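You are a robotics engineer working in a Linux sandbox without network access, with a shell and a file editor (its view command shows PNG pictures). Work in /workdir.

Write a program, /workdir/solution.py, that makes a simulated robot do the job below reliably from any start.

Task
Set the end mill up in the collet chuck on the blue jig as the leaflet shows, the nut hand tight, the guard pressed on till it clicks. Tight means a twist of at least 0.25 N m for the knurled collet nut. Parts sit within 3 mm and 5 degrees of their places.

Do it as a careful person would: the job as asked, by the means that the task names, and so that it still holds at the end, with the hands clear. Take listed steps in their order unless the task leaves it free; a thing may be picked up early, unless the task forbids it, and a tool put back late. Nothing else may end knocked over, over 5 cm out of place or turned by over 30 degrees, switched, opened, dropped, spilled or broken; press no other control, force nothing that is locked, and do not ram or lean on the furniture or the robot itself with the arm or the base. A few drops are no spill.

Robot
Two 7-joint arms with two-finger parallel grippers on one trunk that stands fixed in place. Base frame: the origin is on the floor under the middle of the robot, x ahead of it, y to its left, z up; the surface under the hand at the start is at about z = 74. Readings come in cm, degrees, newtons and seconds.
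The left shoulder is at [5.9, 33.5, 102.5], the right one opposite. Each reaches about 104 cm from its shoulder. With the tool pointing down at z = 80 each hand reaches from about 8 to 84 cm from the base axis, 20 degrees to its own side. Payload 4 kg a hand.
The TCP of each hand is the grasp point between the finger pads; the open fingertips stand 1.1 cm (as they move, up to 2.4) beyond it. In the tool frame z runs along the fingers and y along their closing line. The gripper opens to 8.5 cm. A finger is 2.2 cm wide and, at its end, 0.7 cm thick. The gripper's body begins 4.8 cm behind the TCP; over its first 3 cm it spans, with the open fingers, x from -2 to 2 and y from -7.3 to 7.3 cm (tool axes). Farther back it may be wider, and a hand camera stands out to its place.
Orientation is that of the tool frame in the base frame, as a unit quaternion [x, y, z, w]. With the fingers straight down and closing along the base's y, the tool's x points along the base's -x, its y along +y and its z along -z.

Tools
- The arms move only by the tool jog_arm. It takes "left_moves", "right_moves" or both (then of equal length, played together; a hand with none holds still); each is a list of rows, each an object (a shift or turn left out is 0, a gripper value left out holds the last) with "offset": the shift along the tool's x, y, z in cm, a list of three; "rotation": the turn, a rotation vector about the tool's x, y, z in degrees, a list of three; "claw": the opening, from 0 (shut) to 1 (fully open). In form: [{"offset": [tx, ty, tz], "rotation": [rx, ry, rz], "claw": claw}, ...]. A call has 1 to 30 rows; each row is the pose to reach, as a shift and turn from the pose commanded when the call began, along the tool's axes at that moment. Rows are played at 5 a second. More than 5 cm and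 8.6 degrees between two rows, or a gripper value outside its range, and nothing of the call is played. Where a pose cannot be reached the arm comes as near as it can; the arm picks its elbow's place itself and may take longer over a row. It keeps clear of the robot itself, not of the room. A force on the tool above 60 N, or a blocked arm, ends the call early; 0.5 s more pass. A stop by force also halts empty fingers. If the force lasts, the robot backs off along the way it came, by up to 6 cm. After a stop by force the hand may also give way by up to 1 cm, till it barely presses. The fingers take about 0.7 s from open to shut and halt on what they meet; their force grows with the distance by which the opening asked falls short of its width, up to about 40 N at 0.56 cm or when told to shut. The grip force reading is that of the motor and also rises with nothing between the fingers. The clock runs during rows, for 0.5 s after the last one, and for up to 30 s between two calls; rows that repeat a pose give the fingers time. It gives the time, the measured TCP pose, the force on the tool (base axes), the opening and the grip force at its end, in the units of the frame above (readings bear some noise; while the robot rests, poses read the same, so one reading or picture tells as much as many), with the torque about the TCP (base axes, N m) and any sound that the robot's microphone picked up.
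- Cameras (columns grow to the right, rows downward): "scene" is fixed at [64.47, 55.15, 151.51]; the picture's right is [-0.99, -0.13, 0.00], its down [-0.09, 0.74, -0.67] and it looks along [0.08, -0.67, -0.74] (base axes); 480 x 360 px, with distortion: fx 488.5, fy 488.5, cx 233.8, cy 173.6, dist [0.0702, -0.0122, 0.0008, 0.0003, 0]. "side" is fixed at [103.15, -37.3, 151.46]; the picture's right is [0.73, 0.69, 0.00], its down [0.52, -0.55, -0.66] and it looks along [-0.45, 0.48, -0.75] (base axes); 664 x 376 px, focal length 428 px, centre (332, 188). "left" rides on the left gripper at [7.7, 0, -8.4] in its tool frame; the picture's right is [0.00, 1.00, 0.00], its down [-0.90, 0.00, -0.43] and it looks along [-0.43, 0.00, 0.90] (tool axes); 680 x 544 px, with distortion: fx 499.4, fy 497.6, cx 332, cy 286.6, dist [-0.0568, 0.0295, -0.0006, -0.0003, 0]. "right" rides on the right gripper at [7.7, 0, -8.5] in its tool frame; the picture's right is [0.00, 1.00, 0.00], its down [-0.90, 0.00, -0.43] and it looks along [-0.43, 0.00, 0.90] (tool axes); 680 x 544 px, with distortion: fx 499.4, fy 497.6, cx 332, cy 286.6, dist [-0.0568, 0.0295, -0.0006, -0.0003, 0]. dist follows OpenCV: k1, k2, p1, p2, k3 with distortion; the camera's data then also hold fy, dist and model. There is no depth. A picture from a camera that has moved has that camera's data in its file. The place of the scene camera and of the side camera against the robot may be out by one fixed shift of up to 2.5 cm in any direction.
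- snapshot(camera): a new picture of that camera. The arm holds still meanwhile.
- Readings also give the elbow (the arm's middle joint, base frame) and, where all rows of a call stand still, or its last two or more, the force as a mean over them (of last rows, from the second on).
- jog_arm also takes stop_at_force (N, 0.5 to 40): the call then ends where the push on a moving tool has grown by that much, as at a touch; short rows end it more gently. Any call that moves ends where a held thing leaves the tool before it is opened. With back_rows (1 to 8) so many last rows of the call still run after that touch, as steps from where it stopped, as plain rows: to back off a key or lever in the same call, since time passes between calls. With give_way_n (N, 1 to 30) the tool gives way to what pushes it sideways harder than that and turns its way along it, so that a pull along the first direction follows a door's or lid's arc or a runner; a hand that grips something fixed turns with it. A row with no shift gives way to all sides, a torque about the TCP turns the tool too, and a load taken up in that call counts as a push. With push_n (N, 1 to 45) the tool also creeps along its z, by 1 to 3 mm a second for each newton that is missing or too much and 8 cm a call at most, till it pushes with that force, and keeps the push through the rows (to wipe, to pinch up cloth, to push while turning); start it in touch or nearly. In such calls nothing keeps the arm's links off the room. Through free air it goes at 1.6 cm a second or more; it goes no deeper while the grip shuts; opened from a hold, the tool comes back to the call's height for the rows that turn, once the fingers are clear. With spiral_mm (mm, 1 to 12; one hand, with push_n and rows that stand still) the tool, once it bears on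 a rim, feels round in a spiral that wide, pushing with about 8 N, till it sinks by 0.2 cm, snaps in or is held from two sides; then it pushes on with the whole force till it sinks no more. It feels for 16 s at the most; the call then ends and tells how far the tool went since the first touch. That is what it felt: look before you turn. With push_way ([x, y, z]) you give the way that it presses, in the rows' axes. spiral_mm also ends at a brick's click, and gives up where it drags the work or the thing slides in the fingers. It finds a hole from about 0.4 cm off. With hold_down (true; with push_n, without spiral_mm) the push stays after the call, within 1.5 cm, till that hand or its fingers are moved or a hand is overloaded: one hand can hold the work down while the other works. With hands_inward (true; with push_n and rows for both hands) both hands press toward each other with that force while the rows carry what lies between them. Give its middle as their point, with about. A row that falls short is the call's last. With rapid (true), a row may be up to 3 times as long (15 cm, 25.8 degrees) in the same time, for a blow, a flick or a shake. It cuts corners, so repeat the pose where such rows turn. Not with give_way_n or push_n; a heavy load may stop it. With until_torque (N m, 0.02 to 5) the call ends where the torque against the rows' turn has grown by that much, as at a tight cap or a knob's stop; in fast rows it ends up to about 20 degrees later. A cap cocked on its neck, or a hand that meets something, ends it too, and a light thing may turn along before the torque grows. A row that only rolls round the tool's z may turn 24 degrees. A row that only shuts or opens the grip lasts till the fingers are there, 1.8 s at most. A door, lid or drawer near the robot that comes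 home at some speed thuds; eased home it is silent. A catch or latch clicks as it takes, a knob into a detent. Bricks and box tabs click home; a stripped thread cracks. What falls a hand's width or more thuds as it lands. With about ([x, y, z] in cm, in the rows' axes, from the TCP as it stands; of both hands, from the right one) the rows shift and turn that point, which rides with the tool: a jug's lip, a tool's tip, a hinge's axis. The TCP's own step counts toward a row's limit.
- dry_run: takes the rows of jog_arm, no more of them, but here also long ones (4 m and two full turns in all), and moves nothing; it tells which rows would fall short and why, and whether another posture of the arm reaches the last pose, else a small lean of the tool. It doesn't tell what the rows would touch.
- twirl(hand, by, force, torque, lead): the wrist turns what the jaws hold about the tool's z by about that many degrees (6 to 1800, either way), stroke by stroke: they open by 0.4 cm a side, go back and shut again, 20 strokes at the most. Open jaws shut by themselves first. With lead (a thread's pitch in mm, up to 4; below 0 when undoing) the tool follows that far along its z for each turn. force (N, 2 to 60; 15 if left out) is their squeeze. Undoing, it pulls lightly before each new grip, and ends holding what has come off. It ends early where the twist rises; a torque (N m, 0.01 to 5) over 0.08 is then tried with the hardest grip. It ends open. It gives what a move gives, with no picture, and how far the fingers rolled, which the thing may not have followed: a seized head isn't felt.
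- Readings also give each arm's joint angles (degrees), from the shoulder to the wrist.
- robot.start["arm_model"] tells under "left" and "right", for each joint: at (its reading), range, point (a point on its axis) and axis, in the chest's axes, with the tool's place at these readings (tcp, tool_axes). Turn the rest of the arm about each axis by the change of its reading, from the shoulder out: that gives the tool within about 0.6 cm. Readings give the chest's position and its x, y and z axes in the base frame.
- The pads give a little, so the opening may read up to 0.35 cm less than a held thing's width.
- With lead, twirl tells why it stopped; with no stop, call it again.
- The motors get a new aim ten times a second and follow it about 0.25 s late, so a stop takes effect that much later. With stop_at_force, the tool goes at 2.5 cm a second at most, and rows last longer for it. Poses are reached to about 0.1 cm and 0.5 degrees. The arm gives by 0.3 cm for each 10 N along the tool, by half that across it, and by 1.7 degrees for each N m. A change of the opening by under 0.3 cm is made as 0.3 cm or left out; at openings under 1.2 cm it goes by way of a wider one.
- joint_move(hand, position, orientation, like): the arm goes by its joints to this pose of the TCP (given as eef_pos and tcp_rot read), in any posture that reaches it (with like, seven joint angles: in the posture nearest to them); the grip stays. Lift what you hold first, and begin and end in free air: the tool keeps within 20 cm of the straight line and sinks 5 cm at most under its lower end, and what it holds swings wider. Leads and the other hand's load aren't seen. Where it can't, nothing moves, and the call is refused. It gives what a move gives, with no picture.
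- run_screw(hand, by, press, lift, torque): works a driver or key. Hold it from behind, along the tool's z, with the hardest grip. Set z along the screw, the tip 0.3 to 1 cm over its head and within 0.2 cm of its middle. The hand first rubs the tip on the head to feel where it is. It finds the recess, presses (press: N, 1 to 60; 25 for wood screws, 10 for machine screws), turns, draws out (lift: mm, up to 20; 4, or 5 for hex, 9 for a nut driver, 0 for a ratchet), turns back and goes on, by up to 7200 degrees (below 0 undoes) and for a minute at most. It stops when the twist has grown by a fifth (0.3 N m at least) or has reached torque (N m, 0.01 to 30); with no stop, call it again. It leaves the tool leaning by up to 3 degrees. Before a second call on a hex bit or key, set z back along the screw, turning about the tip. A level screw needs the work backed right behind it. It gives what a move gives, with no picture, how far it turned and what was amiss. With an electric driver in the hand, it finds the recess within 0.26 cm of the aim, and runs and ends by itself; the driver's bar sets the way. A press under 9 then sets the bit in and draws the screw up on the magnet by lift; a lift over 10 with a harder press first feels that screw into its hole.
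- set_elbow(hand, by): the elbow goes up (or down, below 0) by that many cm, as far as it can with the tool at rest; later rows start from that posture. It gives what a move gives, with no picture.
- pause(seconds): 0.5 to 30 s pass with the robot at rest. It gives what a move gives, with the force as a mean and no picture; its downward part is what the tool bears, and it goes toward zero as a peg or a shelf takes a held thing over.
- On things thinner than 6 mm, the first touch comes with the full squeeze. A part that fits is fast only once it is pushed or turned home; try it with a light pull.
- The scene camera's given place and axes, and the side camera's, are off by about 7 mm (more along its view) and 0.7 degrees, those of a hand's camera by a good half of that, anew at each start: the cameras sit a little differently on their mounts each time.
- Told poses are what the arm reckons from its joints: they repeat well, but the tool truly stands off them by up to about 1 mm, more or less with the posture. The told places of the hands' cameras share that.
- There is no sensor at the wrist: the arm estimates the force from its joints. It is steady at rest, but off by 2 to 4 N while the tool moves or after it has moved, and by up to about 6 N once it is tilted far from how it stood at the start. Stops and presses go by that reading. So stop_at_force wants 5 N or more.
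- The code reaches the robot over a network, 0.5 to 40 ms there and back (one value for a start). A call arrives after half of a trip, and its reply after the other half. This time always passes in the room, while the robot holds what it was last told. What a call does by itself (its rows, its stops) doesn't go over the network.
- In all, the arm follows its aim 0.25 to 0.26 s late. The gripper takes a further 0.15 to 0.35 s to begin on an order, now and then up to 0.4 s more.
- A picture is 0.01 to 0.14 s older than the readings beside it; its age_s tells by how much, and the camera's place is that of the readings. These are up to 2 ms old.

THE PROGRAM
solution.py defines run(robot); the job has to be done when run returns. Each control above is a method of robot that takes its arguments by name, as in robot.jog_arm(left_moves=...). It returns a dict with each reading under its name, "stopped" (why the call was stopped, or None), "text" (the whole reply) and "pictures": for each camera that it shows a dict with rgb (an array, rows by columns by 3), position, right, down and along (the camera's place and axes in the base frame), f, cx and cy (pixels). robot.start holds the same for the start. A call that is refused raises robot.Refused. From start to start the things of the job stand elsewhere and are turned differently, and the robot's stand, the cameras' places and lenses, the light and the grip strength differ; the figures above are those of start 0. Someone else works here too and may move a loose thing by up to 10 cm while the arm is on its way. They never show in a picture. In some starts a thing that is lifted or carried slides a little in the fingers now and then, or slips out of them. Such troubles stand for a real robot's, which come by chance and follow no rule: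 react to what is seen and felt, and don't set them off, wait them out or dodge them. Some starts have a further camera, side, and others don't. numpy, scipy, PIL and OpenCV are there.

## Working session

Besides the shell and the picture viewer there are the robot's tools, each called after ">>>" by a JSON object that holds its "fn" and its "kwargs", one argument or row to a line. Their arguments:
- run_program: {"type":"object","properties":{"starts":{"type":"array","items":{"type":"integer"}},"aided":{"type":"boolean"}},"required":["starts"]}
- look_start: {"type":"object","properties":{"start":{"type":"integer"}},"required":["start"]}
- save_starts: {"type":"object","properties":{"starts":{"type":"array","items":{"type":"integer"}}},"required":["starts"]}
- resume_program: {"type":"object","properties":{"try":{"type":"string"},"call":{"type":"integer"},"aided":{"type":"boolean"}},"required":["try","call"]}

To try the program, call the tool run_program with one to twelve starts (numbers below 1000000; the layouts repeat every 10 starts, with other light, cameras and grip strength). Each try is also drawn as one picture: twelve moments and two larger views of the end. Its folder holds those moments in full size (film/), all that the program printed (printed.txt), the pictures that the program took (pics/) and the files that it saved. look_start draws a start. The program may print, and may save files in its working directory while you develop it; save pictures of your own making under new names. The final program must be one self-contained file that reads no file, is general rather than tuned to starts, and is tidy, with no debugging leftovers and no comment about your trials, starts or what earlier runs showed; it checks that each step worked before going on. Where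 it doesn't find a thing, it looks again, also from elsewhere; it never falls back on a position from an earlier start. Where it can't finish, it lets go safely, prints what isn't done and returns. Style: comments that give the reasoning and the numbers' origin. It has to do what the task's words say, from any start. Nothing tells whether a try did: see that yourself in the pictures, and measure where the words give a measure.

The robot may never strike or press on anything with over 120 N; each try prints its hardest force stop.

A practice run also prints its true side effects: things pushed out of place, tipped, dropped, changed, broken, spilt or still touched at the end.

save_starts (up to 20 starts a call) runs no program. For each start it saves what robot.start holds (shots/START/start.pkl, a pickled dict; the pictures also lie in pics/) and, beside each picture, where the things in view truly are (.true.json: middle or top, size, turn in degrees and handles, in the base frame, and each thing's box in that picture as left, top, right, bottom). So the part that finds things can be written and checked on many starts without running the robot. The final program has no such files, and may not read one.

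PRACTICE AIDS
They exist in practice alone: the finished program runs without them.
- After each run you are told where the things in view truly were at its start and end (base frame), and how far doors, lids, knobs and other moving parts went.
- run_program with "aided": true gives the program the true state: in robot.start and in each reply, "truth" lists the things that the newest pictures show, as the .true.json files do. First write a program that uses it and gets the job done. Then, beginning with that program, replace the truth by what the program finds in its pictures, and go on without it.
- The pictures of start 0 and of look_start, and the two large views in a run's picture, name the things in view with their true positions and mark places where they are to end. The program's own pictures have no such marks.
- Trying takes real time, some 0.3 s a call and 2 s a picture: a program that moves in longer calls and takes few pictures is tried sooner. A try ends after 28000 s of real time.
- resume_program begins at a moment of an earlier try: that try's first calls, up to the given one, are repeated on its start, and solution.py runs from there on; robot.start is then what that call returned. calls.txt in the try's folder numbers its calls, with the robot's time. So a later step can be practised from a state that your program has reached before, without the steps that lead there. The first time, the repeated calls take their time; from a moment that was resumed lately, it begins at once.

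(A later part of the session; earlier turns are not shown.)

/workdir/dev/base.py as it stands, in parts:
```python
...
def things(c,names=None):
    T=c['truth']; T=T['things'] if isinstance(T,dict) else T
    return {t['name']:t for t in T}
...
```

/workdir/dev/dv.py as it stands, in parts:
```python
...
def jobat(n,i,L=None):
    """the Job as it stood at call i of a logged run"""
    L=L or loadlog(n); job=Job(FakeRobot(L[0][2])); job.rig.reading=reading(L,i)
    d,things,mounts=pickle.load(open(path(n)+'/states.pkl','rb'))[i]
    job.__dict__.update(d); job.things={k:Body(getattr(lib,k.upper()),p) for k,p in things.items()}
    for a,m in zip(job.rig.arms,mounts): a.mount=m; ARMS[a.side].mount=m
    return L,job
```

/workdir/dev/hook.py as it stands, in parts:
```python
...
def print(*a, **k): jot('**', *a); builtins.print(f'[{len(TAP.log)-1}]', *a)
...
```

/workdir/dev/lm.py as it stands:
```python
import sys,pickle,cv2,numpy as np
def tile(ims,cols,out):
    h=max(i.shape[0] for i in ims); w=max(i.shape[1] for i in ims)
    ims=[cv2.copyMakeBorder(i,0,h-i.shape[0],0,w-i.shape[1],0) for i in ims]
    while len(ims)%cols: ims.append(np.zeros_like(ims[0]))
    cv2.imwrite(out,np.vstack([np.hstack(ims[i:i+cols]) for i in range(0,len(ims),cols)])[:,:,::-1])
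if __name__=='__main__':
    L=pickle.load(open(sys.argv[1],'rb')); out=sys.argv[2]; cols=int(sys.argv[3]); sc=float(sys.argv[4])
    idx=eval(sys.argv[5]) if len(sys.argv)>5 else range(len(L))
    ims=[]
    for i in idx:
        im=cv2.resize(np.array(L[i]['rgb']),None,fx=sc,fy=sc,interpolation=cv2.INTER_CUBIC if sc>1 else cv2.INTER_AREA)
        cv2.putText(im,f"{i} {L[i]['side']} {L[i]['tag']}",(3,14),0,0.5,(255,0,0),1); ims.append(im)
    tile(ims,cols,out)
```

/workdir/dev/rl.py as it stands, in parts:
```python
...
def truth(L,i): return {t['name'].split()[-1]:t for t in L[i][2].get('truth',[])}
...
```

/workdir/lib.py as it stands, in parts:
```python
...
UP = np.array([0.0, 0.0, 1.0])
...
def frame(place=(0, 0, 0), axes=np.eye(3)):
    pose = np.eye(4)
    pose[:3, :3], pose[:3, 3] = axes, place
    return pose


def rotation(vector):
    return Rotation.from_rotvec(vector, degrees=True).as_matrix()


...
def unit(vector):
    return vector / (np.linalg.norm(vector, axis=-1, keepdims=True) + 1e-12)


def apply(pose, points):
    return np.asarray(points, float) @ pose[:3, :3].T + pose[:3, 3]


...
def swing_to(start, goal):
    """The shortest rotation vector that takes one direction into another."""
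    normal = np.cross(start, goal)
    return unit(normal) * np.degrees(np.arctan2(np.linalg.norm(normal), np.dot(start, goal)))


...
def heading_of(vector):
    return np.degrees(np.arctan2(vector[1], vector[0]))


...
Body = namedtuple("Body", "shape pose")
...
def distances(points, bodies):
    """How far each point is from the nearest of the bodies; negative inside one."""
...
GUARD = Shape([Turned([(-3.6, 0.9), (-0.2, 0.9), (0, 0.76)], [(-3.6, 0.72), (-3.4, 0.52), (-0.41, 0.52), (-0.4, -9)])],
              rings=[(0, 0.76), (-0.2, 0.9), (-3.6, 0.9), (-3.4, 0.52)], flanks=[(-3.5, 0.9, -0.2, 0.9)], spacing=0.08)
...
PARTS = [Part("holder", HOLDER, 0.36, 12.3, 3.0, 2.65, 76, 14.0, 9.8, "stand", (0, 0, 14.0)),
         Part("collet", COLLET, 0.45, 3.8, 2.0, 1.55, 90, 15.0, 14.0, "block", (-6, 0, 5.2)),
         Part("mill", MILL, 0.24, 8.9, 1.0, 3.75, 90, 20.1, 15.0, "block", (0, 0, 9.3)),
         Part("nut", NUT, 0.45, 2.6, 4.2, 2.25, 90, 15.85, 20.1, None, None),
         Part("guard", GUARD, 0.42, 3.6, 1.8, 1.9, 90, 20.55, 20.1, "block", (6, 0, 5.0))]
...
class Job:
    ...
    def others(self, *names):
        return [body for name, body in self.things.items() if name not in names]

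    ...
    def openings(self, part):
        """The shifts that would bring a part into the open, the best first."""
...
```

>>> {"fn": "run_program", "kwargs": {
  "starts": [61,62,63,64],
  "aided": true
}}

```text
start 61: the program ran to its end; ended at 2555 s after 759 calls; force stops 0; side effects: none; picture: runs/036_start61/film.png
truly, at the start (base frame, cm): taper holder middle [73.4, 25.2, 81.8], turned -70.0 degrees; collet middle [69.5, -16.3, 77.3], turned -78.0 degrees; long end mill middle [70.7, -22.2, 78.8], turned -78.0 degrees; knurled collet nut middle [57.8, -5.0, 75.3], turned -102.0 degrees; tip guard middle [71.9, -28.1, 77.2], turned -78.0 degrees; collet block middle [70.7, -22.2, 75.3], turned -78.0 degrees; holder stand middle [73.4, 25.2, 78.4], turned -105.0 degrees
truly, at the end (base frame, cm): taper holder middle [73.0, 2.0, 81.8], turned -90.0 degrees; collet middle [73.0, 2.1, 87.1], turned 120.0 degrees; long end mill middle [73.0, 2.2, 89.7], turned -64.0 degrees; knurled collet nut middle [73.4, 2.9, 92.9], turned -154.0 degrees; tip guard middle [71.9, -28.1, 77.2], turned -78.0 degrees; holder stand middle [73.3, 25.2, 78.4], turned -105.0 degrees; collet block middle [70.6, -22.2, 75.3], turned -78.0 degrees; leaflet middle [96.0, 15.3, 87.3], turned -96.0 degrees
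[56] To put the holder in place: the holder slipped out of the fingers.
[110] To put the collet in place: the collet slipped out of the fingers.
[243] To put the nut in place: the nut is no longer where it was.
[268] To put the nut in place: the nut slipped out of the fingers.
[343] To put the nut in place: there is less room round the nut than it seemed.
[343] To put the nut in place: there is no room to take the nut.
[453] To find the nut: the nut is not to be seen.
[562] To find the nut: the nut is not to be seen.
[649] To find the nut: the nut is not to be seen.
[757] To find the nut: the nut is not to be seen.
[759] Not done: find the nut, put the nut in place, tighten the nut, put the guard in place, press the guard on.

start 62: the program ran to its end; ended at 5295 s after 1617 calls; force stops 0; side effects: chuck mill was dropped, not set down; chuck holder was dropped, not set down; picture: runs/036_start62/film.png
truly, at the start (base frame, cm): taper holder middle [61.9, 11.6, 81.8], turned -78.0 degrees; collet middle [73.5, -10.9, 77.3], turned -96.0 degrees; long end mill middle [72.9, -16.9, 78.8], turned -96.0 degrees; knurled collet nut middle [65.1, -18.5, 75.3], turned -63.0 degrees; tip guard middle [72.4, -22.9, 77.2], turned -96.0 degrees; holder stand middle [61.9, 11.6, 78.4], turned -113.0 degrees
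truly, at the end (base frame, cm): taper holder middle [73.0, 2.0, 81.8], turned -89.0 degrees; collet middle [72.9, 2.0, 87.1], turned 31.0 degrees; long end mill middle [72.9, 2.0, 89.6], turned 164.0 degrees; knurled collet nut middle [73.0, 2.0, 88.1], turned -41.0 degrees; tip guard middle [75.9, -14.6, 74.9], turned 1.0 degrees; holder stand middle [61.8, 11.6, 78.4], turned -113.0 degrees; collet block middle [72.6, -17.7, 75.3], turned -89.0 degrees
[52] To put the holder in place: the holder slipped out of the fingers.
[72] To put the collet in place: the collet slipped out of the fingers.
[100] To put the collet in place: the collet slipped out of the fingers.
[129] To put the collet in place: the right arm does not get to [72.  1. 93.].
[181] To put the collet in place: the collet slipped out of the fingers.
[245] To put the collet in place: the collet slipped out of the fingers.
[333] To put the mill in place: the mill hangs askew in the fingers.
[336] To find the mill: the mill slipped out of the fingers.
[365] To put the mill in place: the mill slipped out of the fingers.
[396] To put the mill in place: the mill slipped out of the fingers.
[425] To put the mill in place: the mill slipped out of the fingers.
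[486] To put the mill in place: the mill slipped out of the fingers.
[538] To put the nut in place: the nut slipped out of the fingers.
[687] To put the guard in place: the guard slipped out of the fingers.
[759] To put the guard in place: there is no room to take the guard.
[807] To put the guard in place: there is no room to take the guard.
[922] To put the guard in place: there is no room to take the guard.
[938] To put the guard in place: there is no room to take the guard.
[954] To put the guard in place: there is no room to take the guard.
[970] To put the guard in place: there is no room to take the guard.
[996] To put the guard in place: there is no room to take the guard.
[1082] To put the guard in place: there is no room to take the guard.
[1212] To put the guard in place: there is no room to take the guard.
[1327] To put the guard in place: there is no room to take the guard.
[1471] To put the guard in place: there is no room to take the guard.
[1617] Not done: put the guard in place, press the guard on.

start 63: the program ran to its end; ended at 5992 s after 1593 calls; force stops 0; side effects: chuck holder was dropped, not set down; chuck collet was dropped, not set down; picture: runs/036_start63/film.png
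truly, at the start (base frame, cm): taper holder middle [59.3, 8.9, 81.8], turned -52.0 degrees; collet middle [75.5, -14.8, 77.3], turned -99.0 degrees; long end mill middle [74.6, -20.7, 78.8], turned -99.0 degrees; knurled collet nut middle [65.1, -7.9, 75.3], turned -117.0 degrees; tip guard middle [73.6, -26.6, 77.2], turned -99.0 degrees; holder stand middle [59.3, 8.9, 78.4], turned -87.0 degrees
truly, at the end (base frame, cm): taper holder middle [73.0, 2.0, 81.8], turned -89.0 degrees; collet middle [95.7, 21.8, 75.0], turned 103.0 degrees; long end mill middle [74.5, -20.7, 78.8], turned -99.0 degrees; knurled collet nut middle [65.1, -7.9, 75.3], turned -117.0 degrees; tip guard middle [73.6, -26.6, 77.2], turned -99.0 degrees; holder stand middle [58.6, 8.1, 78.4], turned -82.0 degrees; collet block middle [74.5, -20.7, 75.3], turned -99.0 degrees
[53] To put the holder in place: the holder slipped out of the fingers.
[73] To put the holder in place: the holder slipped out of the fingers.
[148] To put the collet in place: the collet slipped out of the fingers.
[193] To put the collet in place: there is no room to take the collet.
[286] To put the collet in place: there is no room to take the collet.
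[402] To put the collet in place: there is no room to take the collet.
[521] To put the collet in place: there is no room to take the collet.
[653] To put the collet in place: the collet is no longer where it was.
[776] To put the collet in place: there is no room to take the collet.
[887] To put the collet in place: there is no room to take the collet.
[997] To put the collet in place: there is no room to take the collet.
[1117] To put the collet in place: the jaws missed the collet.
[1245] To find the collet: the collet is not to be seen.
[1363] To put the collet in place: there is no room to take the collet.
[1474] To put the collet in place: there is no room to take the collet.
[1593] Not done: put the collet in place, put the mill in place, put the nut in place, tighten the nut, put the guard in place, press the guard on.

start 64: the program ran to its end; ended at 3522 s after 1066 calls; force stops 0; side effects: none; picture: runs/036_start64/film.png
truly, at the start (base frame, cm): taper holder middle [71.7, 22.3, 81.8], turned -89.0 degrees; collet middle [70.7, -13.5, 77.3], turned -98.0 degrees; long end mill middle [69.9, -19.4, 78.8], turned -98.0 degrees; knurled collet nut middle [62.1, -22.7, 75.3], turned -81.0 degrees; tip guard middle [69.1, -25.4, 77.2], turned -98.0 degrees; collet block middle [69.9, -19.4, 75.3], turned -98.0 degrees; holder stand middle [71.7, 22.3, 78.4], turned -124.0 degrees
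truly, at the end (base frame, cm): taper holder middle [73.0, 2.0, 81.8], turned -89.0 degrees; collet middle [73.0, 2.1, 87.1], turned -149.0 degrees; long end mill middle [73.0, 2.1, 89.7], turned -79.0 degrees; knurled collet nut middle [73.0, 1.4, 93.0], turned -7.0 degrees; tip guard middle [69.0, -25.4, 77.2], turned -97.0 degrees; holder stand middle [71.7, 22.3, 78.4], turned -124.0 degrees; collet block middle [69.7, -19.4, 75.3], turned -97.0 degrees
[55] To put the holder in place: the holder slipped out of the fingers.
[115] To put the collet in place: the collet slipped out of the fingers.
[184] To put the collet in place: the collet slipped out of the fingers.
[359] To put the collet in place: the collet slipped out of the fingers.
[388] To put the collet in place: the collet slipped out of the fingers.
[452] To put the collet in place: the left arm does not get to [73.  3. 95.].
[525] To put the mill in place: the mill slipped out of the fingers.
[588] To put the nut in place: the nut slipped out of the fingers.
[711] To find the nut: the nut is not to be seen.
[828] To find the nut: the nut is not to be seen.
[945] To find the nut: the nut is not to be seen.
[1062] To find the nut: the nut is not to be seen.
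[1066] Not done: find the nut, put the nut in place, tighten the nut, put the guard in place, press the guard on.
```

```bash
cd /workdir; for s in 61 62 63 64; do echo == $s; grep -E "DROPPED|found|nudge|\*\*" runs/036_start$s/notes.txt | cut -c1-220 | head -48; done
```

```text
== 61
[56 207s] holder DROPPED [-0.51 -0.55  0.73]   T [73.1, 1.9, 82.7] -70.0 0 [76.5, 88.8]
** To put the holder in place: the holder slipped out of the fingers.
[110 464s] collet DROPPED [-0.62  0.22  0.5 ]   T [85.4, -16.2, 75.0] -65.0 90 [73.6, 76.4]
** To put the collet in place: the collet slipped out of the fingers.
[163 756s] collet found 0.62 @[ 83.74 -17.03  74.93] yaw 24.8 axis [-0.91 -0.41  0.  ] [ 85.47 -16.25  74.93] False   T [85.4, -16.2, 75.0] -65.0 90 [73.6, 76.4]
   >> REFUSED joint_move it found no way there; nothing moved
[215 982s] mill DROPPED [ 0.44 -0.63  0.93]   T [73.5, 1.3, 93.5] -64.0 3 [89.0, 97.9]
** To put the nut in place: the nut is no longer where it was.
[268 1221s] nut DROPPED [0.26 0.58 1.01]   T [73.4, 2.9, 92.9] -154.0 57 [90.0, 95.9]
** To put the nut in place: the nut slipped out of the fingers.
[337 1512s] nut found 0.44 @[72.85 25.16 77.46] yaw 11.3 axis [0. 0.] [72.86 25.16 76.16] False   T [73.4, 2.9, 92.9] -154.0 57 [90.0, 95.9]
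** To put the nut in place: there is less room round the nut than it seemed.
** To put the nut in place: there is no room to take the nut.
** To find the nut: the nut is not to be seen.
** To find the nut: the nut is not to be seen.
** To find the nut: the nut is not to be seen.
** To find the nut: the nut is not to be seen.
** Not done: find the nut, put the nut in place, tighten the nut, put the guard in place, press the guard on.
== 62
[52 221s] holder DROPPED [-0.78 -0.11  1.25]   T [73.0, 2.0, 81.8] -90.0 0 [75.7, 88.0]
** To put the holder in place: the holder slipped out of the fingers.
** To put the collet in place: the collet slipped out of the fingers.
[89 439s] collet found 0.72 @[ 73.52 -10.77  79.18] yaw -0.0 axis [0.8 2.1] [ 73.49 -10.84  77.28] True   T [73.5, -10.9, 77.3] -90.0 0 [75.4, 79.2]
** To put the collet in place: the collet slipped out of the fingers.
[117 620s] collet found 0.52 @[75.44 -8.57 77.55] yaw 48.0 axis [0.67 0.75 0.01] [74.17 -9.99 77.52] False   T [74.3, -10.0, 77.6] -42.0 90 [76.2, 79.0]
** To put the collet in place: the right arm does not get to [72.  1. 93.].
[169 992s] collet found 0.49 @[75.17 -8.82 77.64] yaw 47.6 axis [0.68 0.73 0.04] [ 73.87 -10.21  77.56] False   T [73.9, -10.3, 77.6] -44.0 90 [76.2, 79.0]
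** To put the collet in place: the collet slipped out of the fingers.
[199 1179s] collet found 0.54 @[ 76.42 -10.75  75.02] yaw 19.0 axis [-0.95 -0.31  0.  ] [ 78.23 -10.17  75.02] False   T [78.2, -10.3, 75.0] 108.0 90 [73.7, 76.3]
[234 1329s] collet found 0.62 @[53.07 -9.87 74.91] yaw -0.8 axis [-1.    0.01  0.  ] [54.97 -9.9  74.91] False   T [54.9, -10.0, 75.0] 90.0 90 [73.7, 76.2]
** To put the collet in place: the collet slipped out of the fingers.
[262 1475s] collet found 0.62 @[50.89 -9.2  74.89] yaw 4.1 axis [-1.   -0.07  0.  ] [52.79 -9.07 74.89] False   T [52.8, -9.2, 75.0] 93.0 90 [73.6, 76.4]
[306 1666s] mill DROPPED [-0.7   0.    1.06]   T [72.3, 1.9, 93.5] -108.0 0 [89.0, 97.9]
** To put the mill in place: the mill hangs askew in the fingers.
** To find the mill: the mill slipped out of the fingers.
[352 1799s] mill found 0.35 @[63.99 -3.66 74.5 ] yaw -17.6 axis [-0.95  0.3  -0.  ] [68.23 -5.   74.5 ] False   T [68.3, -4.9, 74.5] -107.0 90 [73.8, 75.2]
** To put the mill in place: the mill slipped out of the fingers.
[381 1922s] mill found 0.38 @[53.17  3.   74.37] yaw -80.8 axis [-0.12  0.99 -0.  ] [53.69 -1.42 74.37] False   T [53.7, -1.6, 74.5] -173.0 90 [73.9, 75.1]
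** To put the mill in place: the mill slipped out of the fingers.
[411 2023s] mill found 0.39 @[58.78 -3.71 74.34] yaw 58.9 axis [0.61 0.79 0.  ] [56.05 -7.23 74.34] False   T [56.0, -7.4, 74.5] -38.0 90 [73.9, 75.2]
** To put the mill in place: the mill slipped out of the fingers.
[442 2137s] mill found 0.34 @[ 63.85 -21.67  74.63] yaw -166.5 axis [-0.88 -0.29 -0.38] [ 67.77 -20.38  76.32] False   T [67.7, -20.4, 76.1] -80.0 112 [73.9, 78.4]
[442 2185s] mill nudge @[ 68.17 -17.73  77.07] yaw 15.0 axis [ 0.25  0.07 -0.97] @[ 63.89 -29.47  77.07] yaw 15.0 axis [ 0.25  0.07 -0.97]   T [67.7, -20.4, 76.1] -80.0 112 [73.9, 78.4]
[467 2272s] mill found 0.40 @[ 62.23 -30.98  74.35] yaw -140.6 axis [-0.97 -0.24 -0.  ] [ 66.56 -29.92  74.35] False   T [66.7, -29.9, 74.5] -76.0 90 [73.8, 75.2]
** To put the mill in place: the mill slipped out of the fingers.
[502 2396s] mill found 0.35 @[64.87 -2.73 82.9 ] yaw -0.0 axis [ 0. -0.] [64.87 -2.73 78.45] False   T [64.8, -2.7, 78.4] 141.0 0 [74.0, 82.9]
** To put the nut in place: the nut slipped out of the fingers.
[554 2576s] nut found 0.76 @[ 68.07 -10.84  76.64] yaw 5.6 axis [ 0. -0.] [ 68.08 -10.84  75.34] False   T [68.0, -11.0, 75.3] -79.0 0 [74.0, 76.6]
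[687 2933s] guard DROPPED [ 0.58 -0.38  0.21]   T [76.8, -11.2, 74.9] 27.0 89 [73.6, 76.2]
** To put the guard in place: the guard slipped out of the fingers.
[709 3003s] guard found 0.54 @[75.85 -9.28 74.75] yaw -61.9 axis [-0.47  0.88 -0.  ] [ 76.69 -10.87  74.75] False   T [76.8, -11.2, 74.9] 27.0 89 [73.6, 76.2]
[709 3030s] guard nudge @[75.48 -7.14 76.75] yaw 45.0 axis [ 0.18  0.18 -0.97] @[ 79.75 -18.88  76.75] yaw 45.0 axis [ 0.18  0.18 -0.97]   T [76.8, -11.2, 74.9] 27.0 89 [73.6, 76.2]
[759 3263s] guard found 0.49 @[ 75.99 -16.08  74.64] yaw -100.6 axis [ 0.03 -1.   -0.05] [ 75.93 -14.29  74.74] False   T [75.9, -14.6, 74.9] 1.0 90 [73.6, 76.2]
** To put the guard in place: there is no room to take the guard.
[807 3674s] guard found 0.45 @[ 75.93 -16.2   74.78] yaw -89.3 axis [ 0.01 -1.   -0.  ] [ 75.9  -14.4   74.78] False   T [75.9, -14.6, 74.9] 1.0 90 [73.6, 76.2]
** To put the guard in place: there is no room to take the guard.
[922 4391s] guard found 0.41 @[55.63 10.12 74.67] yaw -23.7 axis [-0.93  0.35 -0.08] [57.31  9.48 74.8 ] False   T [75.9, -14.6, 74.9] 1.0 90 [73.6, 76.2]
** To put the guard in place: there is no room to take the guard.
[938 4462s] guard found 0.73 @[61.73 11.68 78.39] yaw -10.3 axis [-0. -0.] [61.73 11.68 76.59] False   T [75.9, -14.6, 74.9] 1.0 90 [73.6, 76.2]
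** To put the guard in place: there is no room to take the guard.
[954 4537s] guard found 0.67 @[61.8  11.72 78.39] yaw -0.0 axis [-0.  0.] [61.8  11.72 76.59] False   T [75.9, -14.6, 74.9] 1.0 90 [73.6, 76.2]
** To put the guard in place: there is no room to take the guard.
[970 4627s] guard found 0.57 @[61.83 11.72 78.39] yaw 13.7 axis [-0.  0.] [61.83 11.72 76.59] False   T [75.9, -14.6, 74.9] 1.0 90 [73.6, 76.2]
** To put the guard in place: there is no room to take the guard.
[996 4745s] guard found 0.49 @[61.82 11.72 78.39] yaw 3.4 axis [-0.  0.] [61.82 11.72 76.59] False   T [75.9, -14.6, 74.9] 1.0 90 [73.6, 76.2]
** To put the guard in place: there is no room to take the guard.
[1082 5106s] guard found 0.43 @[67.39 14.92 74.67] yaw -110.6 axis [ 0.4   0.92 -0.  ] [66.68 13.26 74.67] False   T [75.9, -14.6, 74.9] 1.0 90 [73.6, 76.2]
== 63
[53 217s] holder DROPPED [-0.07  0.23  1.33]   T [73.0, 2.1, 82.3] -89.0 3 [76.0, 88.5]
** To put the holder in place: the holder slipped out of the fingers.
** To put the holder in place: the holder slipped out of the fingers.
[148 613s] collet DROPPED [-0.27 -0.59  0.52]   T [95.7, 21.8, 75.0] 103.0 90 [73.9, 76.2]
** To put the collet in place: the collet slipped out of the fingers.
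[193 903s] collet found 0.48 @[76.27 -0.08 74.86] yaw 89.9 axis [0. 1. 0.] [76.27 -1.98 74.86] False   T [95.7, 21.8, 75.0] 103.0 90 [73.9, 76.2]
** To put the collet in place: there is no room to take the collet.
[286 1454s] collet found 0.49 @[76.41  4.18 74.87] yaw 71.4 axis [-0.02 -1.    0.  ] [76.44  6.08 74.87] False   T [95.7, 21.8, 75.0] 103.0 90 [73.9, 76.2]
** To put the collet in place: there is no room to take the collet.
[402 1983s] collet found 0.41 @[63.51  4.26 74.77] yaw 93.5 axis [ 0.05 -1.    0.02] [63.41  6.15 74.74] False   T [95.7, 21.8, 75.0] 103.0 90 [73.9, 76.2]
** To put the collet in place: there is no room to take the collet.
[521 2528s] collet found 0.38 @[69.59 -0.24 74.93] yaw 81.7 axis [0.05 1.   0.  ] [69.5  -2.14 74.93] False   T [95.7, 21.8, 75.0] 103.0 90 [73.9, 76.2]
** To put the collet in place: there is no room to take the collet.
[640 3090s] collet found 0.38 @[58.23  5.21 74.92] yaw 3.4 axis [1.   0.06 0.  ] [56.34  5.09 74.92] False   T [95.7, 21.8, 75.0] 103.0 90 [73.9, 76.2]
** To put the collet in place: the collet is no longer where it was.
[776 3752s] collet found 0.43 @[76.46  7.97 74.92] yaw 142.3 axis [0. 1. 0.] [76.45  6.07 74.92] False   T [95.7, 21.8, 75.0] 103.0 90 [73.9, 76.2]
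** To put the collet in place: there is no room to take the collet.
[887 4289s] collet found 0.37 @[63.49  4.22 74.7 ] yaw 95.4 axis [ 0.06 -1.    0.  ] [63.38  6.12 74.69] False   T [95.7, 21.8, 75.0] 103.0 90 [73.9, 76.2]
** To put the collet in place: there is no room to take the collet.
[997 4831s] collet found 0.36 @[76.23  4.2  74.92] yaw 85.5 axis [-0. -1.  0.] [76.23  6.1  74.92] False   T [95.7, 21.8, 75.0] 103.0 90 [73.9, 76.2]
** To put the collet in place: there is no room to take the collet.
[1101 5327s] collet found 0.38 @[62.84 10.39 74.89] yaw 88.1 axis [ 0.06 -1.    0.  ] [62.72 12.28 74.89] False   T [95.7, 21.8, 75.0] 103.0 90 [73.9, 76.2]
** To put the collet in place: the jaws missed the collet.
** To find the collet: the collet is not to be seen.
[1363 6441s] collet found 0.37 @[76.47 -3.98 74.95] yaw 58.5 axis [ 0. -1.  0.] [76.46 -2.08 74.95] False   T [95.7, 21.8, 75.0] 103.0 90 [73.9, 76.2]
** To put the collet in place: there is no room to take the collet.
[1474 6937s] collet found 0.37 @[69.58  4.33 75.09] yaw 88.4 axis [ 0.04 -1.    0.08] [69.51  6.22 74.93] False   T [95.7, 21.8, 75.0] 103.0 90 [73.9, 76.2]
** To put the collet in place: there is no room to take the collet.
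[1589 7314s] collet found 0.39 @[67.04 -8.39 74.99] yaw 15.2 axis [0.95 0.3  0.  ] [65.24 -8.97 74.99] False   T [95.7, 21.8, 75.0] 103.0 90 [73.9, 76.2]
** Not done: put the collet in place, put the mill in place, put the nut in place, tighten the nut, put the guard in place, press the guard on.
== 64
[55 213s] holder DROPPED [-0.3  -0.5   0.54]   T [73.0, 2.1, 82.3] -90.0 3 [76.0, 88.6]
** To put the holder in place: the holder slipped out of the fingers.
   >> REFUSED joint_move it found no way there; nothing moved
[115 477s] collet DROPPED [-0.15 -0.35  1.21]   T [83.9, 20.8, 75.0] 147.0 90 [73.6, 76.4]
** To put the collet in place: the collet slipped out of the fingers.
[168 781s] collet found 0.54 @[84.91 22.55 74.99] yaw 57.1 axis [0.53 0.85 0.  ] [83.91 20.93 74.99] False   T [83.9, 20.8, 75.0] 147.0 90 [73.6, 76.4]
** To put the collet in place: the collet slipped out of the fingers.
[201 961s] collet found 0.60 @[84.71 26.38 74.98] yaw 60.9 axis [0.05 1.   0.  ] [84.61 24.48 74.98] False   T [84.5, 24.3, 75.0] 176.0 90 [73.9, 76.1]
[201 964s] collet nudge @[86.81 22.8  76.73] yaw -45.0 axis [ 0.41 -0.41 -0.82] @[77.24 30.83 76.73] yaw -45.0 axis [ 0.41 -0.41 -0.82]   T [84.5, 24.3, 75.0] 176.0 90 [73.9, 76.1]
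[342 1613s] collet found 0.40 @[94.63 22.34 74.99] yaw -9.8 axis [ 0.99 -0.15  0.  ] [92.75 22.61 74.99] False   T [92.6, 22.1, 75.0] 69.0 90 [73.6, 76.4]
** To put the collet in place: the collet slipped out of the fingers.
[377 1725s] collet found 0.55 @[92.15 22.48 74.99] yaw 159.6 axis [ 0.88 -0.47  0.  ] [90.47 23.37 74.99] False   T [90.5, 23.1, 75.0] 62.0 90 [73.7, 76.3]
** To put the collet in place: the collet slipped out of the fingers.
[415 1871s] collet found 0.55 @[91.8  23.22 75.  ] yaw 161.3 axis [ 0.94 -0.35  0.  ] [90.02 23.89 75.  ] False   T [90.0, 23.7, 75.0] 68.0 90 [73.8, 76.2]
   >> REFUSED joint_move it found no way there; nothing moved
   >> REFUSED joint_move it found no way there; nothing moved
   >> REFUSED joint_move it found no way there; nothing moved
   >> REFUSED joint_move it found no way there; nothing moved
   >> REFUSED joint_move it found no way there; nothing moved
   >> REFUSED joint_move it found no way there; nothing moved
   >> REFUSED joint_move it found no way there; nothing moved
   >> REFUSED joint_move it found no way there; nothing moved
   >> REFUSED joint_move it found no way there; nothing moved
** To put the collet in place: the left arm does not get to [73.  3. 95.].
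[485 2069s] collet found 0.58 @[88.35 24.73 74.94] yaw 142.3 axis [-0.93  0.37  0.  ] [90.12 24.03 74.94] False   T [90.1, 23.8, 75.0] 68.0 90 [73.7, 76.2]
** To put the mill in place: the mill slipped out of the fingers.
[541 2262s] mill found 0.33 @[ 69.87 -19.43  83.13] yaw 0.0 axis [ 0.3 -0.2] [ 69.85 -19.41  78.68] True   T [69.8, -19.4, 78.8] -87.0 0 [74.4, 83.3]
[588 2389s] nut DROPPED [ 0.1  -0.86  0.31]   T [73.0, 1.4, 93.0] -7.0 57 [90.1, 95.9]
** To put the nut in place: the nut slipped out of the fingers.
** To find the nut: the nut is not to be seen.
** To find the nut: the nut is not to be seen.
** To find the nut: the nut is not to be seen.
** To find the nut: the nut is not to be seen.
** Not done: find the nut, put the nut in place, tighten the nut, put the guard in place, press the guard on.
```

View /workdir/runs/036_start63/film.png

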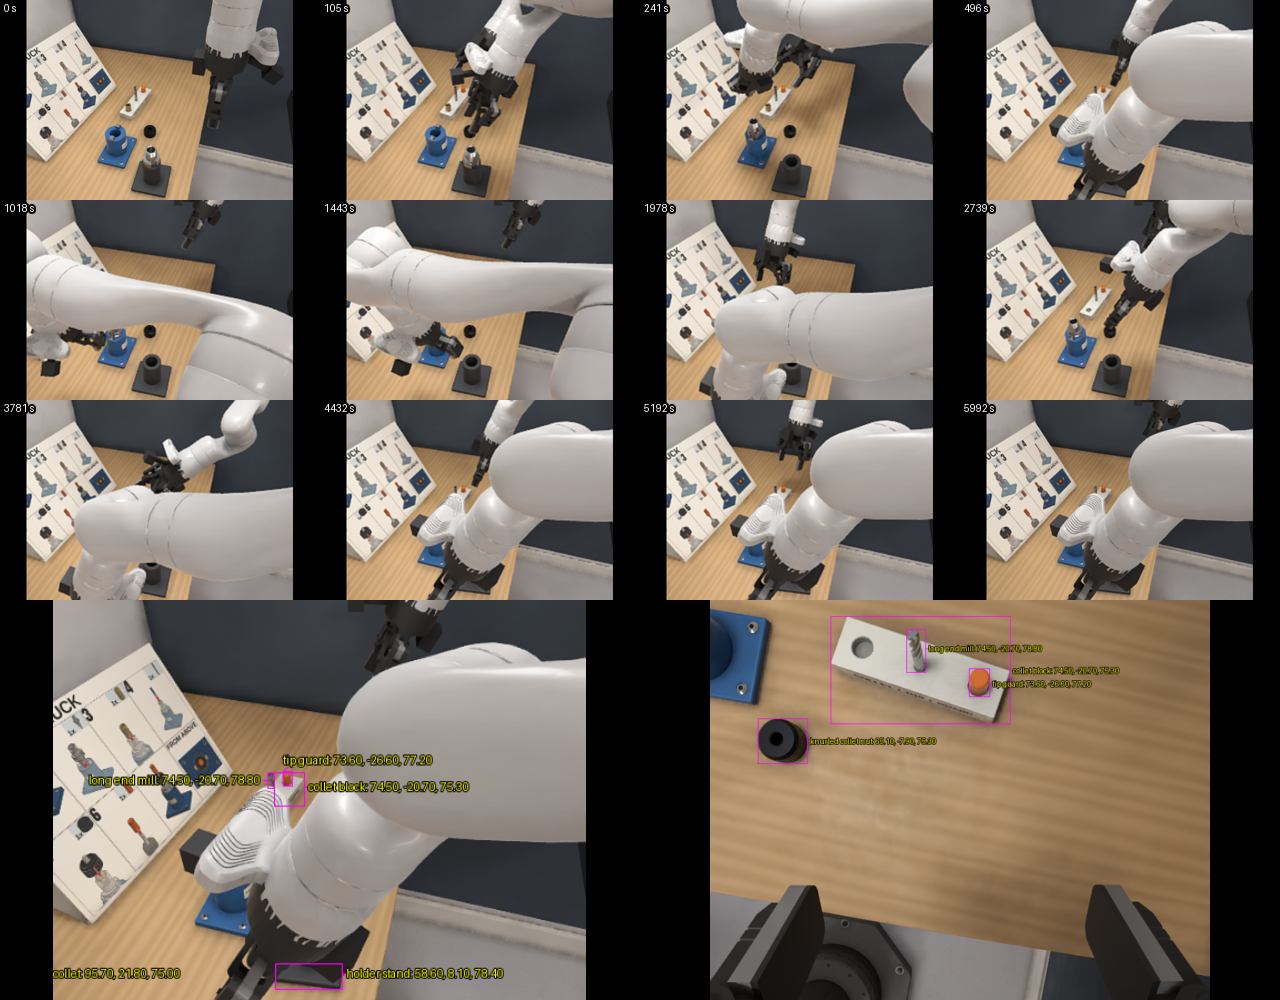

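```bash
cd /workdir && cat > /tmp/n6.py <<'EOF'
from dv import *
L,job=jobat('runs/036_start62',759); P=PARTS[4]
print({k:(b.pose[:3,3],heading_of(b.pose[:3,0])) for k,b in job.things.items()})
pose=frame((75.99,-16.08,74.64),rotation(swing_to(UP,unit(np.array([.03,-1,-.05])))))
job.things['guard']=Body(GUARD,pose)
print(distances(apply(pose,GUARD.skin),job.others('guard')).min())
ops=job.openings(P); print(len(ops),np.array(ops[:8]))
for i in range(709,722):
    n,kw,r=L[i]; print(i,n,r.get('right_eef_pos'),r.get('right_ft_force'),r.get('stopped'),[ (t['centre'],t['yaw']) for k,t in truth(L,i).items() if k in('guard','block')])
EOF
./py /tmp/n6.py; grep -n -E "^\[(70[0-9]|7[1-5][0-9]) " runs/036_start62/notes.txt | grep -v -E "nut|stand" | cut -c1-200; ./py dev/rl.py runs/036_start61 3 0.7 'range(266,280)'; cp /tmp/a.png /tmp/a61.png;  ./py dev/rl.py runs/036_start62 3 0.6 'range(700,735)'
```

```text
{'jig': (array([73.  ,  2.08, 73.96]), np.float64(179.8419264728663)), 'stand': (array([61.96, 11.66, 73.99]), np.float64(67.11319645083553)), 'block': (array([ 72.55, -17.49,  73.93]), np.float64(-89.44954993559465)), 'holder': (array([73.05,  1.97, 88.01]), np.float64(-90.12378525184693)), 'collet': (array([73.03,  1.98, 89.06]), np.float64(179.83822151988767)), 'mill': (array([73.05,  1.92, 94.14]), np.float64(179.84529379667165)), 'nut': (array([72.99,  2.  , 89.43]), np.float64(179.83796544227428))}
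-0.02379423847209239
74 [[ 0.    8.    0.  ]
 [ 1.39  7.88  0.  ]
 [ 2.74  7.52  0.  ]
 [ 4.    6.93  0.  ]
 [ 4.33 -2.5   0.  ]
 [ 4.33  2.5   0.  ]
 [ 4.7  -1.71  0.  ]
 [ 4.7   1.71  0.  ]]
709 snapshot None None None [([76.8, -11.2, 74.9], 27.0), ([72.7, -17.5, 75.3], -90.0)]
710 jog_arm [66.17, -15.16, 96.69] [0.6, -0.5, -0.9] None [([76.8, -11.2, 74.9], 27.0), ([72.7, -17.5, 75.3], -90.0)]
711 joint_move [75.47, -7.16, 96.52] [0.2, -0.6, 0.3] None [([76.8, -11.2, 74.9], 27.0), ([72.7, -17.5, 75.3], -90.0)]
712 jog_arm [75.45, -7.11, 90.82] [0.9, 0.9, -0.9] None [([76.8, -11.2, 74.9], 27.0), ([72.7, -17.5, 75.3], -90.0)]
713 jog_arm [75.43, -7.1, 90.84] [0.6, 0.9, -1.2] None [([76.8, -11.2, 74.9], 27.0), ([72.7, -17.5, 75.3], -90.0)]
714 jog_arm [75.51, -7.1, 76.71] [2.0, 2.1, 0.6] None [([76.8, -11.2, 74.9], 27.0), ([72.7, -17.5, 75.3], -90.0)]
715 jog_arm [79.79, -18.9, 76.81] [0.7, 0.0, -0.4] None [([75.9, -14.6, 74.9], 1.0), ([72.6, -17.7, 75.3], -89.0)]
716 jog_arm [79.57, -18.41, 76.78] [0.8, -0.8, -0.1] None [([75.9, -14.6, 74.9], 1.0), ([72.6, -17.7, 75.3], -89.0)]
717 jog_arm [79.58, -18.39, 94.82] [1.3, 0.0, -1.4] None [([75.9, -14.6, 74.9], 1.0), ([72.6, -17.7, 75.3], -89.0)]
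718 joint_move [73.61, -19.7, 99.88] [2.6, -0.2, -0.5] None [([75.9, -14.6, 74.9], 1.0), ([72.6, -17.7, 75.3], -89.0)]
719 jog_arm [73.61, -19.69, 99.9] [2.6, -0.1, -0.5] None [([75.9, -14.6, 74.9], 1.0), ([72.6, -17.7, 75.3], -89.0)]
720 snapshot None None None [([75.9, -14.6, 74.9], 1.0), ([72.6, -17.7, 75.3], -89.0)]
721 joint_move [72.39, -28.64, 94.72] [-0.1, -0.3, -1.1] None [([75.9, -14.6, 74.9], 1.0), ([72.6, -17.7, 75.3], -89.0)]
413:[700 2965s] guard candidate 0.58 [ 76.81 -11.22  74.88] [-0.47  0.88  0.  ]   T [76.8, -11.2, 74.9] 27.0 89 [73.6, 76.2]
414:[700 2965s] guard candidate 0.43 [ 72.59 -10.1   78.42] [-0. -0. -1.]   T [76.8, -11.2, 74.9] 27.0 89 [73.6, 76.2]
415:[700 2965s] guard candidate 0.34 [83.65  7.07 74.98] [-0.35  0.94 -0.  ]   T [76.8, -11.2, 74.9] 27.0 89 [73.6, 76.2]
417:[702 2973s] block surveyed 0.89 @[ 72.67 -17.24  73.94] yaw 90.1 axis [ 0. -0.]   T [72.7, -17.5, 75.3] -90.0 0 [74.0, 76.6]
418:[709 3003s] guard candidate 0.54 [ 76.69 -10.91  74.8 ] [-0.47  0.88 -0.  ]   T [76.8, -11.2, 74.9] 27.0 89 [73.6, 76.2]
419:[709 3003s] guard candidate 0.17 [ 77.32 -12.14  75.73] [ 0. -0. -1.]   T [76.8, -11.2, 74.9] 27.0 89 [73.6, 76.2]
420:[709 3003s] guard found 0.54 @[75.85 -9.28 74.75] yaw -61.9 axis [-0.47  0.88 -0.  ] [ 76.69 -10.87  74.75] False   T [76.8, -11.2, 74.9] 27.0 89 [73.6, 76.2]
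421:[709 3030s] guard nudge @[75.48 -7.14 76.75] yaw 45.0 axis [ 0.18  0.18 -0.97] @[ 79.75 -18.88  76.75] yaw 45.0 axis [ 0.18  0.18 -0.97]   T [76.8, -11.2, 74.9] 27.0 89 [73.6, 76.2]
423:[720 3070s] block surveyed 0.92 @[ 72.58 -17.5   73.98] yaw 90.6 axis [0. 0.]   T [72.6, -17.7, 75.3] -89.0 0 [74.0, 76.6]
424:[723 3091s] guard candidate 0.48 [ 75.91 -14.18  74.74] [-0.02  1.    0.09]   T [75.9, -14.6, 74.9] 1.0 90 [73.6, 76.2]
425:[723 3091s] guard candidate 0.46 [ 72.6  -23.62  76.93] [-0.23 -0.64  0.74]   T [75.9, -14.6, 74.9] 1.0 90 [73.6, 76.2]
426:[723 3091s] guard candidate 0.33 [ 72.97 -23.05  78.4 ] [ 0. -0.  1.]   T [75.9, -14.6, 74.9] 1.0 90 [73.6, 76.2]
428:[726 3102s] block surveyed 0.92 @[ 72.55 -17.54  73.93] yaw 90.5 axis [-0. -0.]   T [72.6, -17.7, 75.3] -89.0 0 [74.0, 76.6]
429:[733 3127s] guard candidate 0.46 [ 75.89 -14.25  74.86] [0.03 1.   0.  ]   T [75.9, -14.6, 74.9] 1.0 90 [73.6, 76.2]
430:[733 3127s] guard candidate 0.19 [ 75.95 -14.4   76.3 ] [-0.    0.98 -0.2 ]   T [75.9, -14.6, 74.9] 1.0 90 [73.6, 76.2]
431:[733 3127s] guard candidate 0.13 [ 77.07 -15.33  75.77] [-0.98  0.15  0.1 ]   T [75.9, -14.6, 74.9] 1.0 90 [73.6, 76.2]
432:[736 3140s] block surveyed 0.93 @[ 72.58 -17.49  73.97] yaw 90.5 axis [ 0. -0.]   T [72.6, -17.7, 75.3] -89.0 0 [74.0, 76.6]
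433:[743 3175s] guard candidate 0.34 [ 72.49 -23.51  78.37] [0. 0. 1.]   T [75.9, -14.6, 74.9] 1.0 90 [73.6, 76.2]
434:[743 3175s] guard candidate 0.20 [ 71.79 -24.29  77.19] [-0.52 -0.47  0.71]   T [75.9, -14.6, 74.9] 1.0 90 [73.6, 76.2]
436:[746 3190s] block surveyed 0.93 @[ 72.61 -17.44  74.  ] yaw 90.6 axis [-0. -0.]   T [72.6, -17.7, 75.3] -89.0 0 [74.0, 76.6]
437:[749 3213s] guard candidate 0.48 [ 75.92 -14.14  74.82] [0. 1. 0.]   T [75.9, -14.6, 74.9] 1.0 90 [73.6, 76.2]
438:[749 3213s] guard candidate 0.40 [ 72.87 -24.53  77.63] [-0.09  0.99  0.1 ]   T [75.9, -14.6, 74.9] 1.0 90 [73.6, 76.2]
439:[749 3213s] guard candidate 0.36 [ 76.   -15.41  77.38] [ 0.    1.   -0.02]   T [75.9, -14.6, 74.9] 1.0 90 [73.6, 76.2]
441:[752 3232s] block surveyed 0.93 @[ 72.55 -17.49  73.93] yaw 90.6 axis [-0. -0.]   T [72.6, -17.7, 75.3] -89.0 0 [74.0, 76.6]
442:[759 3263s] guard candidate 0.49 [ 75.94 -14.24  74.74] [-0.01  1.    0.05]   T [75.9, -14.6, 74.9] 1.0 90 [73.6, 76.2]
443:[759 3263s] guard candidate 0.22 [ 75.88 -16.9   77.46] [-0.07  0.78  0.62]   T [75.9, -14.6, 74.9] 1.0 90 [73.6, 76.2]
444:[759 3263s] guard candidate 0.19 [ 76.24 -14.43  76.46] [ 0.18  0.96 -0.2 ]   T [75.9, -14.6, 74.9] 1.0 90 [73.6, 76.2]
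445:[759 3263s] guard found 0.49 @[ 75.99 -16.08  74.64] yaw -100.6 axis [ 0.03 -1.   -0.05] [ 75.93 -14.29  74.74] False   T [75.9, -14.6, 74.9] 1.0 90 [73.6, 76.2]
446:[759 3445s] 
```

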